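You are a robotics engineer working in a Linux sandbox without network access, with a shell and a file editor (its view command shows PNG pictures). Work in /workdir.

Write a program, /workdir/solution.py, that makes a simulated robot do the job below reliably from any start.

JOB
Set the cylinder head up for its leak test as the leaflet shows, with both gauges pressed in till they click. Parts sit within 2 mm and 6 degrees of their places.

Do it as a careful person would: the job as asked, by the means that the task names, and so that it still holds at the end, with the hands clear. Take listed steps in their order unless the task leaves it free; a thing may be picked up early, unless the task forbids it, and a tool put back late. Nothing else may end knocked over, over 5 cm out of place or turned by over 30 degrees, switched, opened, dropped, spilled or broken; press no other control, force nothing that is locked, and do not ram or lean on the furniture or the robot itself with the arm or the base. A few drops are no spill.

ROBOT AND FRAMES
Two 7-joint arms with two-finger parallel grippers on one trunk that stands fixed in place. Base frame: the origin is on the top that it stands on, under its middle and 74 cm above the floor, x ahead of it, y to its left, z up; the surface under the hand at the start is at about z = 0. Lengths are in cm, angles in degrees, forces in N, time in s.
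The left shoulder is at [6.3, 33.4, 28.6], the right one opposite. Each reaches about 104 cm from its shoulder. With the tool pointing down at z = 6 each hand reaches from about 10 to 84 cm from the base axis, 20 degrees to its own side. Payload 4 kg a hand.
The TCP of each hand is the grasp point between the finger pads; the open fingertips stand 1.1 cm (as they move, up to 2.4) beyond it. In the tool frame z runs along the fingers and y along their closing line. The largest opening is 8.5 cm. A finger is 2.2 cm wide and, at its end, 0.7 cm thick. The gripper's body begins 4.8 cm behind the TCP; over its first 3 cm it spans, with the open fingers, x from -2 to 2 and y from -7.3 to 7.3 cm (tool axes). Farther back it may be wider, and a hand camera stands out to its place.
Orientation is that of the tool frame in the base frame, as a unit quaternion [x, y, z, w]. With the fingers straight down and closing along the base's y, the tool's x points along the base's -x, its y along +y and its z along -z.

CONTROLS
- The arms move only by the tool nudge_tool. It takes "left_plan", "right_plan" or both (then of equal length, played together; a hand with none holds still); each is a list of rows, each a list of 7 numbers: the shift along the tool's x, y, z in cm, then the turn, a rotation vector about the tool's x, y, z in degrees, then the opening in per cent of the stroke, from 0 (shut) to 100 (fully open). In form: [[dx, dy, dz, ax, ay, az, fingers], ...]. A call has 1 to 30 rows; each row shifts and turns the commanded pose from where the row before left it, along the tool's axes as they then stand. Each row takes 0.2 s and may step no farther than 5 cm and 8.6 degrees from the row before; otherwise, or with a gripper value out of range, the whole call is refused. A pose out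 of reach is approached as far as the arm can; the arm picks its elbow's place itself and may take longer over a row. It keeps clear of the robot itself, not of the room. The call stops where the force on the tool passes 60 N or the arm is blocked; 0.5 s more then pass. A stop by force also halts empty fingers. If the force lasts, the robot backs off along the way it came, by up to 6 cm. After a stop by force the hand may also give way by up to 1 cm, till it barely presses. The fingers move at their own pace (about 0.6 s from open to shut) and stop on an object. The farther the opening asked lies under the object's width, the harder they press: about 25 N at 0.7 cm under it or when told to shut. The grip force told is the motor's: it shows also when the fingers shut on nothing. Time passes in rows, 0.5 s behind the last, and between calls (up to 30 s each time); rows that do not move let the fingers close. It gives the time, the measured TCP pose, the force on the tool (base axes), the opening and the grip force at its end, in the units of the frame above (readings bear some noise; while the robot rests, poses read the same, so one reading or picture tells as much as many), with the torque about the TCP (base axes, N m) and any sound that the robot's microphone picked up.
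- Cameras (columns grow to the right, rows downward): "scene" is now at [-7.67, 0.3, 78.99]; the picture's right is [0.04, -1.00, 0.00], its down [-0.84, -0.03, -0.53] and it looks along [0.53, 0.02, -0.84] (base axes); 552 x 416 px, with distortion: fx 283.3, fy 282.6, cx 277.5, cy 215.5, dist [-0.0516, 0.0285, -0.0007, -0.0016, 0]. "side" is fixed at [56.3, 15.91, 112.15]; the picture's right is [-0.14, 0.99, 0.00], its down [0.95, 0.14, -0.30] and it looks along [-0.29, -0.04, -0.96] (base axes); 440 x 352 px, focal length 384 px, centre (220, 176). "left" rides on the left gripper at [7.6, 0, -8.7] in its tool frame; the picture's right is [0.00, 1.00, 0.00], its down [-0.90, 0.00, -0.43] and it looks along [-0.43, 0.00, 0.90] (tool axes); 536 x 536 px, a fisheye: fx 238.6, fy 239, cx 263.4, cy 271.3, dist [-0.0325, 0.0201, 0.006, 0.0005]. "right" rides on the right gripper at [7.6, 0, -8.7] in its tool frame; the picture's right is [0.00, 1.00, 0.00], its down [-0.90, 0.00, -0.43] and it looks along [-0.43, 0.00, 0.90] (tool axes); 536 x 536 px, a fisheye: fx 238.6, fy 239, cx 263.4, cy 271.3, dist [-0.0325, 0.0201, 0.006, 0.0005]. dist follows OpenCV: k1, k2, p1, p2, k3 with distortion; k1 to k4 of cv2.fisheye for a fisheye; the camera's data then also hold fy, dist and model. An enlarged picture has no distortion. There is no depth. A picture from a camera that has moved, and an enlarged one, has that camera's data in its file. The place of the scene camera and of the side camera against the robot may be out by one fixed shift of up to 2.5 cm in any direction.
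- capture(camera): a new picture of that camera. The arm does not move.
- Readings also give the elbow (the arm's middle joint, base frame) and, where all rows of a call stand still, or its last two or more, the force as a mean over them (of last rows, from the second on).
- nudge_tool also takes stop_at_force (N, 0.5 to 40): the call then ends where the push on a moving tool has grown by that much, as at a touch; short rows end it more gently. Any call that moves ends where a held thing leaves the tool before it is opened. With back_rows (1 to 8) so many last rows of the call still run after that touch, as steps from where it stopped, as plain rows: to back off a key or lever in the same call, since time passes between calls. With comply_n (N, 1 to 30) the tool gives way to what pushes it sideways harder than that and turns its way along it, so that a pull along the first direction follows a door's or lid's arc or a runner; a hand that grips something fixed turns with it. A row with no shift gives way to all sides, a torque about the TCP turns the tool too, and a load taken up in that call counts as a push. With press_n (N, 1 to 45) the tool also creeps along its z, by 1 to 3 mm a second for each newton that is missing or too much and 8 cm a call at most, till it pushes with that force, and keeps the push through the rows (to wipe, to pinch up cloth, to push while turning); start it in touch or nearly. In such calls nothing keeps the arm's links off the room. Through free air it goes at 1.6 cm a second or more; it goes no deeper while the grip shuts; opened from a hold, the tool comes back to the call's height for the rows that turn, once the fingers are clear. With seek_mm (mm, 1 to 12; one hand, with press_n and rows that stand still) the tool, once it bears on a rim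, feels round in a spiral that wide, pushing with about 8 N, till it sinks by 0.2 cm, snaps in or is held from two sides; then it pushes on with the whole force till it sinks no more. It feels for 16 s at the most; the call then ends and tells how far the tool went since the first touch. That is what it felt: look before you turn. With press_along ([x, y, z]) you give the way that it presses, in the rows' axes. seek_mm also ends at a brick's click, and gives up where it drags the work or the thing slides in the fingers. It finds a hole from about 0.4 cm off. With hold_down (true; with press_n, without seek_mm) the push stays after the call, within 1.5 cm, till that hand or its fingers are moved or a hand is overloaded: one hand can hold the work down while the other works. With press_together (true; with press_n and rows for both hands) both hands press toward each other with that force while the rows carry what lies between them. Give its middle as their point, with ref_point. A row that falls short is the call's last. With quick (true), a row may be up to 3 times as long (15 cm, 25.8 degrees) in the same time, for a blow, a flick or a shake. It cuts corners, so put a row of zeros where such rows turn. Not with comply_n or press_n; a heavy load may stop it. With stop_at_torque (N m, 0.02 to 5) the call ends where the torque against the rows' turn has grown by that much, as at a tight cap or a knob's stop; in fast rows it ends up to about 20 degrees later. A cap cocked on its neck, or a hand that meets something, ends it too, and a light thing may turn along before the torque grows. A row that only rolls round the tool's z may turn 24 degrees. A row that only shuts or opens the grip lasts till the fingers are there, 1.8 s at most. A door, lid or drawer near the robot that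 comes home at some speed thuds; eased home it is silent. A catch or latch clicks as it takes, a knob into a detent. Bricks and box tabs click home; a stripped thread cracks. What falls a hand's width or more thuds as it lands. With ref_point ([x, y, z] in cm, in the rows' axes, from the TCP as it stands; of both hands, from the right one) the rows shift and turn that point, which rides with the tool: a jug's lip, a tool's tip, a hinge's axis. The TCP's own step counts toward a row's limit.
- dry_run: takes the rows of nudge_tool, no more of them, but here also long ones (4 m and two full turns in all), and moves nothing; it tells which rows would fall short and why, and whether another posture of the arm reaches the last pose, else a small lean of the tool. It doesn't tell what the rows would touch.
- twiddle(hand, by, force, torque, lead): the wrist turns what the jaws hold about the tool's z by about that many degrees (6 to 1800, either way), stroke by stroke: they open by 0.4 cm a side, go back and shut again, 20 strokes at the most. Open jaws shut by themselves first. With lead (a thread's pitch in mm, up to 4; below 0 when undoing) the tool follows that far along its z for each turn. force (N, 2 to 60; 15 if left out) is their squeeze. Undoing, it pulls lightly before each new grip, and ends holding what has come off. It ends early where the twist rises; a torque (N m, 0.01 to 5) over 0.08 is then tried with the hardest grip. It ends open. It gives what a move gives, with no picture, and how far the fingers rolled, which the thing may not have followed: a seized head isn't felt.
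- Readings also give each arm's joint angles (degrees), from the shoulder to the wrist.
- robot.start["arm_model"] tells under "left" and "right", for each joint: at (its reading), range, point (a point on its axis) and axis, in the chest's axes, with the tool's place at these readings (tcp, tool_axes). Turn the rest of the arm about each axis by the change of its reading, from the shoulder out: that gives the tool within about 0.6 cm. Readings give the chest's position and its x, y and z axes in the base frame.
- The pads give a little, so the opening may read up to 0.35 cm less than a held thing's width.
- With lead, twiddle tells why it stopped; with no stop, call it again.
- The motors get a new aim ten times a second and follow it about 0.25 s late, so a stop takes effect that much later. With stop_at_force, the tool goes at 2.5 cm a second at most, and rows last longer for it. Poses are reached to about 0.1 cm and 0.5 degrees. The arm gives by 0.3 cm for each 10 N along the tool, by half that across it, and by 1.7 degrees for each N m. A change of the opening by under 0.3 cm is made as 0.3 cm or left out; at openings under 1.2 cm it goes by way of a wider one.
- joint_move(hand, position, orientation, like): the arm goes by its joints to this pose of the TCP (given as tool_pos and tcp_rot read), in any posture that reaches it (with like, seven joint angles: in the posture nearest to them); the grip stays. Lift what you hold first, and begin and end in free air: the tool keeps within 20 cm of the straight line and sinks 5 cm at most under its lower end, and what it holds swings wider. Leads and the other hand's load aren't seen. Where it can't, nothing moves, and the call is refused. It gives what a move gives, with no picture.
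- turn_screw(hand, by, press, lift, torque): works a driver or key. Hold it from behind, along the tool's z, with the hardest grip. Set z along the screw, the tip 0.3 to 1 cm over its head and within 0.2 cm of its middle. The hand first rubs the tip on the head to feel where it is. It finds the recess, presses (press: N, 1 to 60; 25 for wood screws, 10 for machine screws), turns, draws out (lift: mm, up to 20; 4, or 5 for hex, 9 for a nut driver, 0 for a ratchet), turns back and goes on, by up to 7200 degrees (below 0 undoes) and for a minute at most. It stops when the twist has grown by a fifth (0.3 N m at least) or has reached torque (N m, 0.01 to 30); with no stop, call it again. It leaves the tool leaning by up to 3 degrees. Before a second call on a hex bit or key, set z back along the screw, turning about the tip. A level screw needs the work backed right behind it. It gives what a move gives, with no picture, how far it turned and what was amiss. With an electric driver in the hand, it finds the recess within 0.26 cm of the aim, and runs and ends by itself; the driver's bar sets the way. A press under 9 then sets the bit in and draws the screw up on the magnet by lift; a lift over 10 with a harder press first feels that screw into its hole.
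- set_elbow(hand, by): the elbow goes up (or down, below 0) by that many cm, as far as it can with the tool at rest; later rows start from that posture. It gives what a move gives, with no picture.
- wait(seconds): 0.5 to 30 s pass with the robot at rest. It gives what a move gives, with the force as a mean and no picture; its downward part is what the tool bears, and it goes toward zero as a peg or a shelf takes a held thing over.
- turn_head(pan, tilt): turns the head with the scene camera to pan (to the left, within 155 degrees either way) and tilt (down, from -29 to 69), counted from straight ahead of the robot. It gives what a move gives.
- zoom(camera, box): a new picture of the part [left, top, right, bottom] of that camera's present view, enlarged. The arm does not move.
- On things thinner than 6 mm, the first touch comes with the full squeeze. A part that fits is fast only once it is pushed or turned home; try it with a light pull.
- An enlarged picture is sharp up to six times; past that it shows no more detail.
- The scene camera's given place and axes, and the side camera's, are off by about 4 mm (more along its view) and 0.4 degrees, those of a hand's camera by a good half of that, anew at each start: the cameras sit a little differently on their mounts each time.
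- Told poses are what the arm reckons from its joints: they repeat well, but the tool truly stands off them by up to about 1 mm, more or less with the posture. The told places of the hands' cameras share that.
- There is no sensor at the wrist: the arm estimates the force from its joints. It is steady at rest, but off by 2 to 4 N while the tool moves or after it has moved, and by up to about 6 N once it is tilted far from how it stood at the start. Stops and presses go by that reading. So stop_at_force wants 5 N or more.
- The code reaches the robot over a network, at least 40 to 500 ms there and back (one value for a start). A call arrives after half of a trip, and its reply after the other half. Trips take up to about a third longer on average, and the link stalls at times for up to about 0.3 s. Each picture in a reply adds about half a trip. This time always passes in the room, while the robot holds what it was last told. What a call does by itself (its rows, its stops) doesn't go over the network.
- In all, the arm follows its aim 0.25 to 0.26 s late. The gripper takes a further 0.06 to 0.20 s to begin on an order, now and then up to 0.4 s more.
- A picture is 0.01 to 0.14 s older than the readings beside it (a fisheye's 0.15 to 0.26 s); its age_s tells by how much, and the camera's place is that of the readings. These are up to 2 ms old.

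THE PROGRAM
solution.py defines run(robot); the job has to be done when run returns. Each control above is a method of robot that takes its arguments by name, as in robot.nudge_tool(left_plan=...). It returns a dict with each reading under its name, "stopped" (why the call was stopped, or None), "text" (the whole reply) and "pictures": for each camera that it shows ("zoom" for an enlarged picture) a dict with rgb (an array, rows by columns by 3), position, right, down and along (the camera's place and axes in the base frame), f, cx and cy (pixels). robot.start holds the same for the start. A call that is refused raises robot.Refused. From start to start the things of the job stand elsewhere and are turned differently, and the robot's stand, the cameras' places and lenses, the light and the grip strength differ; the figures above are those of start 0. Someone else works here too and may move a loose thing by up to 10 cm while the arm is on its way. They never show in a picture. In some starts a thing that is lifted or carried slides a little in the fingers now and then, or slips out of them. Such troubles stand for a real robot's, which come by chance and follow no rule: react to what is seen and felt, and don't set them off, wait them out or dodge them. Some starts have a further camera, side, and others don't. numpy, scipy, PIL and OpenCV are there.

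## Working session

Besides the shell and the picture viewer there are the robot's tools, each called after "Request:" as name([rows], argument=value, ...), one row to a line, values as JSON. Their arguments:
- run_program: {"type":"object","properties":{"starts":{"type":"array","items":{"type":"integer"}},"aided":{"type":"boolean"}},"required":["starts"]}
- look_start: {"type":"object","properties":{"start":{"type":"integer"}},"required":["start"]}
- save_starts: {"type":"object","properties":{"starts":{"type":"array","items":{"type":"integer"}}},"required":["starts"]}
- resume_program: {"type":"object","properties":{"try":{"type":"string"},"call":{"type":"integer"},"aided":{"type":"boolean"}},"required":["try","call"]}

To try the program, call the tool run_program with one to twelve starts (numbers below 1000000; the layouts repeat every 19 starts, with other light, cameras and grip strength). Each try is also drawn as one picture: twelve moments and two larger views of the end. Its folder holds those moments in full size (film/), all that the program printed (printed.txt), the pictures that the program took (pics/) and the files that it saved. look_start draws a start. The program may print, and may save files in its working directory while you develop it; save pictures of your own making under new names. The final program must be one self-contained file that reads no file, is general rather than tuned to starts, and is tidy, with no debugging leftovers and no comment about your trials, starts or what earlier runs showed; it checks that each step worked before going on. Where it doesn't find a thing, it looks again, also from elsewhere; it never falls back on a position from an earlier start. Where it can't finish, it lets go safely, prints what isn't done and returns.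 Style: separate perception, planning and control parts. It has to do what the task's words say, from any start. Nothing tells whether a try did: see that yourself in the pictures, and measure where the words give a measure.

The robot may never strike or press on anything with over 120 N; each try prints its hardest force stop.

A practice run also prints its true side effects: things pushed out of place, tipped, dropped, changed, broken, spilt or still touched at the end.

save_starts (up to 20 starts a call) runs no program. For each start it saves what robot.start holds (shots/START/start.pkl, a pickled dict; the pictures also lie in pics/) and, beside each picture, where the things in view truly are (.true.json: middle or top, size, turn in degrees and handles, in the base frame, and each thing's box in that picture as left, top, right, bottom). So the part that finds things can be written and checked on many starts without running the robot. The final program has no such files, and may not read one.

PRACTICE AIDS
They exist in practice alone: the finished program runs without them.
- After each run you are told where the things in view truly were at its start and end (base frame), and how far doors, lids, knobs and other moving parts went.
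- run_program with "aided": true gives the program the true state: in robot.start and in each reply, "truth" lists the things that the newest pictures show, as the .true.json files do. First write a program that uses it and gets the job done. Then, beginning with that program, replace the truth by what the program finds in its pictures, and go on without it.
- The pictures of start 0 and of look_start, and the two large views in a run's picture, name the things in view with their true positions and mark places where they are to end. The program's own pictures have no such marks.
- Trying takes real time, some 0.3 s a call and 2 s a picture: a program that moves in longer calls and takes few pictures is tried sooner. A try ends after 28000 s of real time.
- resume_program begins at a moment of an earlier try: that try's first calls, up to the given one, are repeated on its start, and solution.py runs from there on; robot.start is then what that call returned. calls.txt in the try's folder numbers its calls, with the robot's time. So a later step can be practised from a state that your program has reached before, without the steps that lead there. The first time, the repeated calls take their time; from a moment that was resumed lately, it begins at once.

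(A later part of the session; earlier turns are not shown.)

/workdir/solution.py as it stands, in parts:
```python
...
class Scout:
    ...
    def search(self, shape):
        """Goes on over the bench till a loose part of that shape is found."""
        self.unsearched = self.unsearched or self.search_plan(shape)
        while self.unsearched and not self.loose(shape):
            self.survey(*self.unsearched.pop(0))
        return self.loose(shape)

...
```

Request:
run_program(starts=[608013,608014,608015,608016,608017,608018])

```text
start 608013: the program ran to its end; ended at 1234 s after 696 calls; force stops 0; side effects: none; picture: runs/040_start608013/film.png
truly, at the start (base frame, cm): intake valve middle [22.4, 36.7, 4.8], turned -90.0 degrees; intake valve middle [28.4, 31.5, 4.8], turned -90.0 degrees; intake valve middle [22.4, 26.3, 4.8], turned -90.0 degrees; intake valve middle [29.0, 17.5, 0.9], turned 92.0 degrees; exhaust valve middle [41.5, 37.1, 0.8], turned -93.0 degrees; exhaust valve middle [22.4, 31.5, 4.8], turned -90.0 degrees; exhaust valve middle [28.4, 26.3, 4.8], turned -90.0 degrees; exhaust valve middle [22.4, 21.1, 4.8], turned -90.0 degrees; deck dowel middle [19.8, -38.7, 1.3], turned 149.0 degrees; deck dowel middle [43.4, -30.5, 1.3], turned -36.0 degrees; test plate middle [35.5, -31.5, 3.7], turned -90.0 degrees; vacuum gauge middle [24.5, -32.5, 2.7], turned -90.0 degrees; vacuum gauge middle [24.5, -40.0, 2.7], turned -90.0 degrees; leak test leaflet middle [55.2, 7.2, 13.3], turned -91.0 degrees; valve board middle [25.4, 28.9, 1.7], turned -90.0 degrees; test head middle [27.5, 0.0, 5.3], turned -90.0 degrees
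truly, at the end (base frame, cm): intake valve middle [29.6, 3.4, 6.0], turned -135.0 degrees; intake valve middle [29.6, -3.5, 6.0], turned -134.0 degrees; intake valve middle [29.5, -7.6, 6.0], turned -130.0 degrees; intake valve middle [29.6, 7.6, 6.0], turned -20.0 degrees; exhaust valve middle [25.5, 7.5, 6.0], turned -7.0 degrees; exhaust valve middle [25.5, 3.5, 6.0], turned -143.0 degrees; exhaust valve middle [25.5, -3.5, 6.0], turned -143.0 degrees; exhaust valve middle [25.4, -7.6, 6.0], turned -116.0 degrees; deck dowel middle [23.5, 11.4, 10.9], turned 117.0 degrees; deck dowel middle [31.5, -11.4, 10.9], turned -10.0 degrees; test plate middle [27.5, 0.0, 12.9], turned -90.0 degrees; vacuum gauge middle [27.5, -6.2, 14.1], turned -79.0 degrees; vacuum gauge middle [27.5, 6.2, 14.1], turned -80.0 degrees
Setback: the gauge slipped out
Setback: the right arm did not arrive: stopped (right hand): the held thing left the tool; the commanded pose is now the measured one
The head is set up for its leak test.

start 608014: the program ran to its end; ended at 1078 s after 580 calls; force stops 0; side effects: none; picture: runs/040_start608014/film.png
truly, at the start (base frame, cm): intake valve middle [33.4, 41.2, 4.8], turned -96.0 degrees; intake valve middle [38.8, 35.4, 4.8], turned -96.0 degrees; intake valve middle [32.3, 30.8, 4.8], turned -96.0 degrees; intake valve middle [42.5, 24.8, 2.6], turned -20.0 degrees; exhaust valve middle [39.3, 40.6, 4.8], turned -96.0 degrees; exhaust valve middle [32.8, 36.0, 4.8], turned -96.0 degrees; exhaust valve middle [38.3, 30.2, 4.8], turned -96.0 degrees; exhaust valve middle [31.8, 25.6, 4.8], turned -96.0 degrees; deck dowel middle [47.8, -11.8, 1.3], turned 24.0 degrees; deck dowel middle [29.6, -22.8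, 1.7], turned -109.0 degrees; test plate middle [44.7, -35.0, 3.6], turned -153.0 degrees; vacuum gauge middle [27.5, -29.0, 2.7], turned -109.0 degrees; vacuum gauge middle [25.1, -36.1, 2.7], turned -109.0 degrees; test head middle [32.5, 5.0, 5.3], turned -90.0 degrees; leak test leaflet middle [61.2, 3.7, 13.3], turned -92.0 degrees; gauge board middle [34.5, -30.3, 0.7], turned -109.0 degrees
truly, at the end (base frame, cm): intake valve middle [34.6, 8.5, 6.0], turned -149.0 degrees; intake valve middle [34.5, 1.6, 6.0], turned -171.0 degrees; intake valve middle [34.5, -2.5, 6.0], turned -150.0 degrees; intake valve middle [34.6, 12.5, 6.0], turned 54.0 degrees; exhaust valve middle [30.4, 12.5, 6.0], turned -154.0 degrees; exhaust valve middle [30.4, 8.4, 6.0], turned -154.0 degrees; exhaust valve middle [30.4, 1.6, 6.0], turned -152.0 degrees; exhaust valve middle [30.5, -2.5, 6.0], turned -133.0 degrees; deck dowel middle [28.5, 16.4, 10.9], turned 84.0 degrees; deck dowel middle [36.5, -6.4, 10.9], turned -94.0 degrees; test plate middle [32.5, 5.0, 12.9], turned -90.0 degrees; vacuum gauge middle [32.5, 11.2, 14.1], turned -93.0 degrees; vacuum gauge middle [32.5, -1.2, 14.1], turned -93.0 degrees
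The head is set up for its leak test.

start 608015: the program ran to its end; ended at 1535 s after 759 calls; force stops 0; side effects: none; picture: runs/040_start608015/film.png
truly, at the start (base frame, cm): intake valve middle [31.0, 41.8, 4.8], turned -90.0 degrees; intake valve middle [37.0, 36.6, 4.8], turned -90.0 degrees; intake valve middle [31.0, 31.4, 4.8], turned -90.0 degrees; intake valve middle [37.0, 26.2, 4.8], turned -90.0 degrees; exhaust valve middle [37.0, 41.8, 4.8], turned -90.0 degrees; exhaust valve middle [22.7, 39.3, 0.8], turned -53.0 degrees; exhaust valve middle [41.6, 48.5, 0.8], turned 1.0 degrees; exhaust valve middle [25.4, 27.0, 4.4], turned 7.0 degrees; deck dowel middle [38.6, -12.0, 1.3], turned 129.0 degrees; deck dowel middle [28.7, -11.2, 0.6], turned 180.0 degrees; test plate middle [43.0, -28.0, 3.6], turned -42.0 degrees; vacuum gauge middle [24.9, -44.0, 2.1], turned 149.0 degrees; vacuum gauge middle [24.9, -35.2, 2.7], turned -93.0 degrees; test head middle [32.5, 5.0, 5.3], turned -90.0 degrees; valve board middle [34.0, 34.0, 1.7], turned -90.0 degrees; leak test leaflet middle [62.1, 13.6, 13.3], turned -88.0 degrees
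truly, at the end (base frame, cm): intake valve middle [34.6, 12.5, 6.0], turned -153.0 degrees; intake valve middle [34.6, 8.4, 6.0], turned -143.0 degrees; intake valve middle [34.5, 1.5, 6.0], turned -137.0 degrees; intake valve middle [34.6, -2.5, 6.0], turned -125.0 degrees; exhaust valve middle [30.5, -2.6, 6.0], turned -178.0 degrees; exhaust valve middle [30.4, 12.6, 6.0], turned -44.0 degrees; exhaust valve middle [30.4, 8.5, 6.0], turned -25.0 degrees; exhaust valve middle [30.4, 1.6, 6.0], turned 39.0 degrees; deck dowel middle [36.5, -6.5, 10.9], turned 146.0 degrees; deck dowel middle [28.5, 16.3, 10.9], turned -137.0 degrees; test plate middle [32.5, 4.9, 12.9], turned 90.0 degrees; vacuum gauge middle [32.5, 11.1, 14.1], turned 41.0 degrees; vacuum gauge middle [32.5, -1.3, 14.1], turned -55.0 degrees
The head is set up for its leak test.

start 608016: the program ran to its end; ended at 1562 s after 819 calls; force stops 0; side effects: none; picture: runs/040_start608016/film.png
truly, at the start (base frame, cm): intake valve middle [31.2, 41.3, 4.8], turned -85.0 degrees; intake valve middle [41.2, 37.9, 3.4], turned 57.0 degrees; intake valve middle [32.1, 30.9, 4.8], turned -85.0 degrees; intake valve middle [42.2, 26.0, 0.9], turned 5.0 degrees; exhaust valve middle [37.2, 41.8, 4.8], turned -85.0 degrees; exhaust valve middle [31.6, 36.1, 4.8], turned -85.0 degrees; exhaust valve middle [38.1, 31.4, 4.8], turned -85.0 degrees; exhaust valve middle [32.5, 25.8, 4.8], turned -85.0 degrees; deck dowel middle [48.5, -13.2, 1.3], turned 102.0 degrees; deck dowel middle [35.0, -41.4, 1.3], turned -107.0 degrees; test plate middle [48.1, -28.7, 3.6], turned 11.0 degrees; vacuum gauge middle [29.5, -27.5, 2.7], turned -90.0 degrees; vacuum gauge middle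 [24.7, -35.5, 2.3], turned -156.0 degrees; leak test leaflet middle [60.4, 10.8, 13.3], turned -88.0 degrees; test head middle [32.5, 5.0, 5.3], turned -90.0 degrees; valve board middle [34.9, 33.8, 1.7], turned -85.0 degrees
truly, at the end (base frame, cm): intake valve middle [34.6, 1.5, 6.0], turned -162.0 degrees; intake valve middle [34.5, 8.4, 6.0], turned 89.0 degrees; intake valve middle [34.5, -2.6, 6.0], turned -121.0 degrees; intake valve middle [34.5, 12.6, 6.0], turned 54.0 degrees; exhaust valve middle [30.5, 1.5, 6.0], turned -164.0 degrees; exhaust valve middle [30.5, -2.5, 6.0], turned -176.0 degrees; exhaust valve middle [30.5, 12.6, 6.0], turned -121.0 degrees; exhaust valve middle [30.4, 8.5, 6.0], turned -107.0 degrees; deck dowel middle [36.5, -6.4, 10.9], turned 105.0 degrees; deck dowel middle [28.5, 16.4, 10.9], turned 33.0 degrees; test plate middle [32.4, 4.9, 12.9], turned 90.0 degrees; vacuum gauge middle [32.4, -1.3, 14.1], turned -56.0 degrees; vacuum gauge middle [32.4, 11.1, 14.1], turned -171.0 degrees
Setback: the intake valve slipped out
The head is set up for its leak test.

start 608017: the program ran to its end; ended at 1304 s after 680 calls; force stops 0; side effects: none; picture: runs/040_start608017/film.png
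truly, at the start (base frame, cm): intake valve middle [21.0, 41.8, 4.8], turned -90.0 degrees; intake valve middle [27.0, 36.6, 4.8], turned -90.0 degrees; intake valve middle [21.0, 31.4, 4.8], turned -90.0 degrees; intake valve middle [30.0, 22.9, 0.9], turned 150.0 degrees; exhaust valve middle [24.2, 47.7, 0.8], turned -142.0 degrees; exhaust valve middle [21.0, 36.6, 4.8], turned -90.0 degrees; exhaust valve middle [16.5, 26.3, 0.8], turned 11.0 degrees; exhaust valve middle [21.0, 26.2, 4.8], turned -90.0 degrees; deck dowel middle [17.8, -11.7, 1.3], turned -2.0 degrees; deck dowel middle [24.9, -41.1, 1.3], turned 164.0 degrees; test plate middle [36.7, -23.3, 3.7], turned -167.0 degrees; vacuum gauge middle [19.5, -27.5, 2.7], turned -90.0 degrees; vacuum gauge middle [17.4, -40.5, 2.3], turned 169.0 degrees; leak test leaflet middle [50.0, 12.2, 13.3], turned -87.0 degrees; test head middle [22.5, 5.0, 5.3], turned -90.0 degrees; valve board middle [24.0, 34.0, 1.7], turned -90.0 degrees
truly, at the end (base frame, cm): intake valve middle [24.6, -2.5, 6.0], turned -136.0 degrees; intake valve middle [24.5, 1.6, 6.0], turned -129.0 degrees; intake valve middle [24.5, 8.4, 6.0], turned -135.0 degrees; intake valve middle [24.6, 12.6, 6.0], turned -39.0 degrees; exhaust valve middle [20.4, 8.5, 6.0], turned -90.0 degrees; exhaust valve middle [20.5, -2.6, 6.0], turned -129.0 degrees; exhaust valve middle [20.5, 12.6, 6.0], turned -38.0 degrees; exhaust valve middle [20.5, 1.5, 6.0], turned -126.0 degrees; deck dowel middle [18.5, 16.4, 10.9], turned 11.0 degrees; deck dowel middle [26.5, -6.4, 10.9], turned -147.0 degrees; test plate middle [22.5, 5.0, 12.9], turned -90.0 degrees; vacuum gauge middle [22.5, -1.2, 14.1], turned -96.0 degrees; vacuum gauge middle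 [22.5, 11.2, 14.1], turned 154.0 degrees
The head is set up for its leak test.

start 608018: the program ran to its end; ended at 1354 s after 705 calls; force stops 0; side effects: none; picture: runs/040_start608018/film.png
truly, at the start (base frame, cm): intake valve middle [31.0, 41.8, 4.8], turned -90.0 degrees; intake valve middle [37.0, 36.6, 4.8], turned -90.0 degrees; intake valve middle [31.0, 31.4, 4.8], turned -90.0 degrees; intake valve middle [33.0, 23.3, 4.4], turned -14.0 degrees; exhaust valve middle [41.4, 39.7, 0.8], turned -180.0 degrees; exhaust valve middle [31.0, 36.6, 4.8], turned -90.0 degrees; exhaust valve middle [40.8, 32.8, 3.4], turned -144.0 degrees; exhaust valve middle [27.0, 24.7, 0.8], turned -168.0 degrees; deck dowel middle [29.6, -15.8, 1.7], turned -91.0 degrees; deck dowel middle [29.5, -20.3, 1.7], turned -91.0 degrees; test plate middle [48.4, -32.0, 3.5], turned -27.0 degrees; vacuum gauge middle [29.4, -26.8, 2.7], turned -91.0 degrees; vacuum gauge middle [25.3, -40.2, 2.3], turned 126.0 degrees; valve board middle [34.0, 34.0, 1.7], turned -90.0 degrees; leak test leaflet middle [61.8, 14.0, 13.3], turned -92.0 degrees; test head middle [32.5, 5.0, 5.3], turned -90.0 degrees
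truly, at the end (base frame, cm): intake valve middle [34.6, 8.4, 6.0], turned -148.0 degrees; intake valve middle [34.6, 1.5, 6.0], turned -152.0 degrees; intake valve middle [34.5, -2.5, 6.0], turned -134.0 degrees; intake valve middle [34.5, 12.5, 6.0], turned -37.0 degrees; exhaust valve middle [30.4, 12.5, 6.0], turned -54.0 degrees; exhaust valve middle [30.5, -2.6, 6.0], turned -176.0 degrees; exhaust valve middle [30.5, 1.5, 6.0], turned -111.0 degrees; exhaust valve middle [30.4, 8.4, 6.0], turned -43.0 degrees; deck dowel middle [36.5, -6.4, 10.9], turned -91.0 degrees; deck dowel middle [28.5, 16.4, 10.9], turned -46.0 degrees; test plate middle [32.5, 5.1, 12.9], turned 90.0 degrees; vacuum gauge middle [32.5, -1.1, 14.1], turned -111.0 degrees; vacuum gauge middle [32.5, 11.3, 14.1], turned -78.0 degrees
Setback: the gauge slipped out
The head is set up for its leak test.
```

```bash
cd /workdir; md5sum solution.py tmp/solution_039.py runs/040_start608018/solution.py; python3 - <<'EOF'
import ast,re
s=open('solution.py').read(); t=ast.parse(s)
names=set()
for n in ast.walk(t):
    if isinstance(n,(ast.FunctionDef,ast.ClassDef)): names.add(n.name)
for n in t.body:
    if isinstance(n,ast.Assign):
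        for x in ast.walk(n.targets[0]):
            if isinstance(x,ast.Name): names.add(x.id)
print('used once:',[n for n in names if len(re.findall(r'\b'+n+r'\b',s))<2 and not n.startswith('__')])
print([l for l in s.splitlines() if re.search(r'\bprint\(',l)])
print([l for l in s.splitlines() if re.search(r'(?i)\btrial|\bTODO|debug|earlier run|open\(|truth',l)])
print(len(s.splitlines()), max(map(len,s.splitlines())))
EOF
grep -c "" runs/03[9]_*/printed.txt runs/040_*/printed.txt; grep -h Setback runs/039_*/printed.txt runs/040_*/printed.txt | sort | uniq -c
```

```text
cc624b9c7e739939a6ab5dcdc2adb31a  solution.py
cc624b9c7e739939a6ab5dcdc2adb31a  tmp/solution_039.py
cc624b9c7e739939a6ab5dcdc2adb31a  runs/040_start608018/solution.py
used once: []
['                print(f"Setback: {trouble} just over its place")', '            print("Setback:", trouble)', '        print("Not done: " + ", ".join(undone) if undone else "The head is set up for its leak test.")']
[]
2368 120
runs/039_start608007/printed.txt:1
runs/039_start608008/printed.txt:1
runs/039_start608009/printed.txt:3
runs/039_start608010/printed.txt:1
runs/039_start608011/printed.txt:1
runs/039_start608012/printed.txt:6
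runs/040_start608013/printed.txt:3
runs/040_start608014/printed.txt:1
runs/040_start608015/printed.txt:1
runs/040_start608016/printed.txt:2
runs/040_start608017/printed.txt:1
runs/040_start608018/printed.txt:2
      2 Setback: the exhaust valve slipped out
      2 Setback: the gauge slipped out
      2 Setback: the intake valve slipped out
      2 Setback: the intake valve was not gripped
      1 Setback: the left arm did not arrive: stopped (left hand): the held thing left the tool; the commanded pose is now the measured one
      2 Setback: the right arm did not arrive: stopped (right hand): the held thing left the tool; the commanded pose is now the measured one
```

View /workdir/runs/040_start608013/film.png

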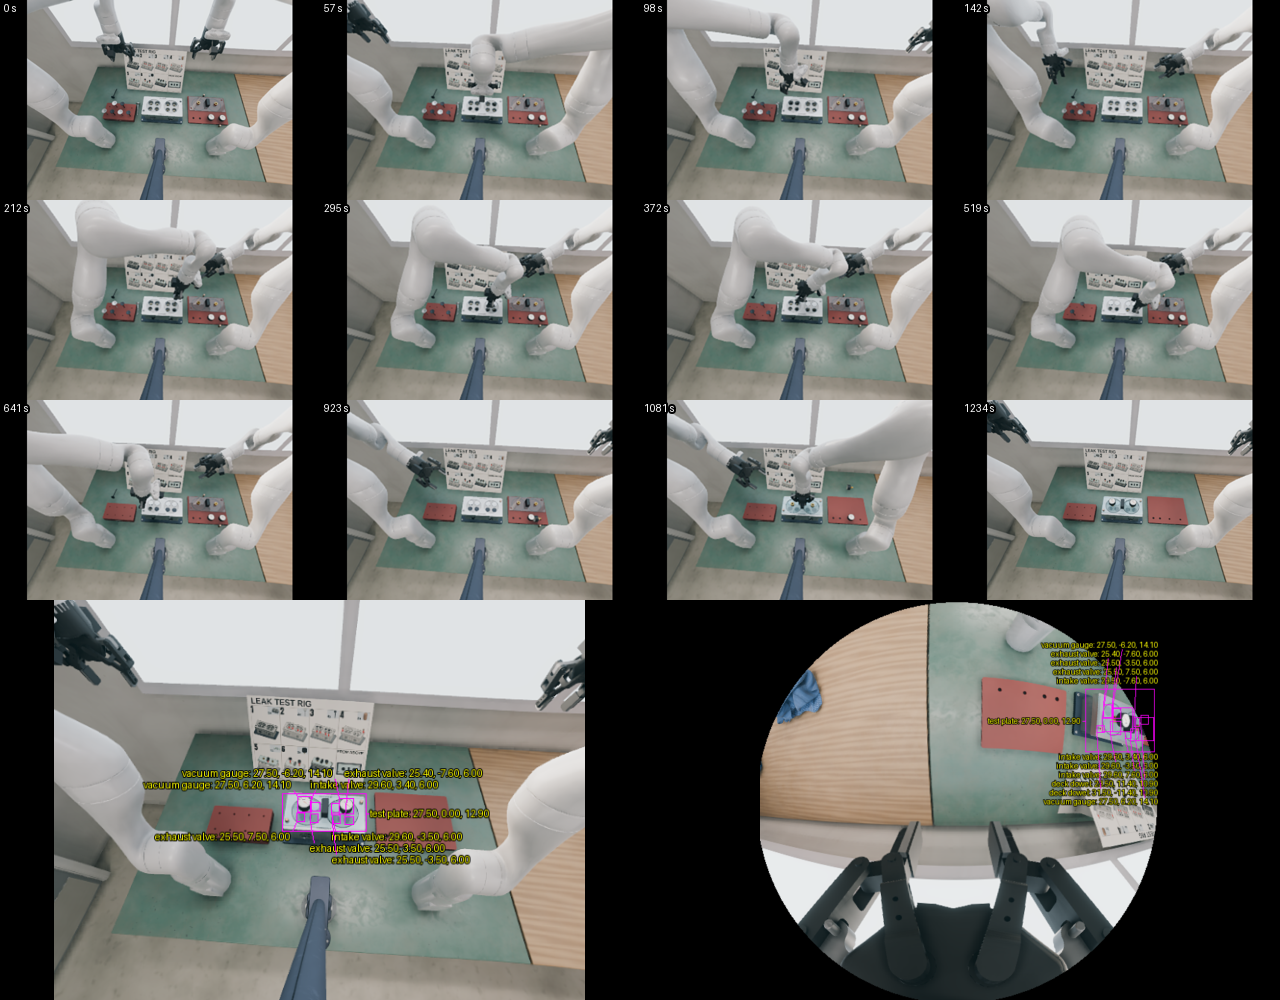

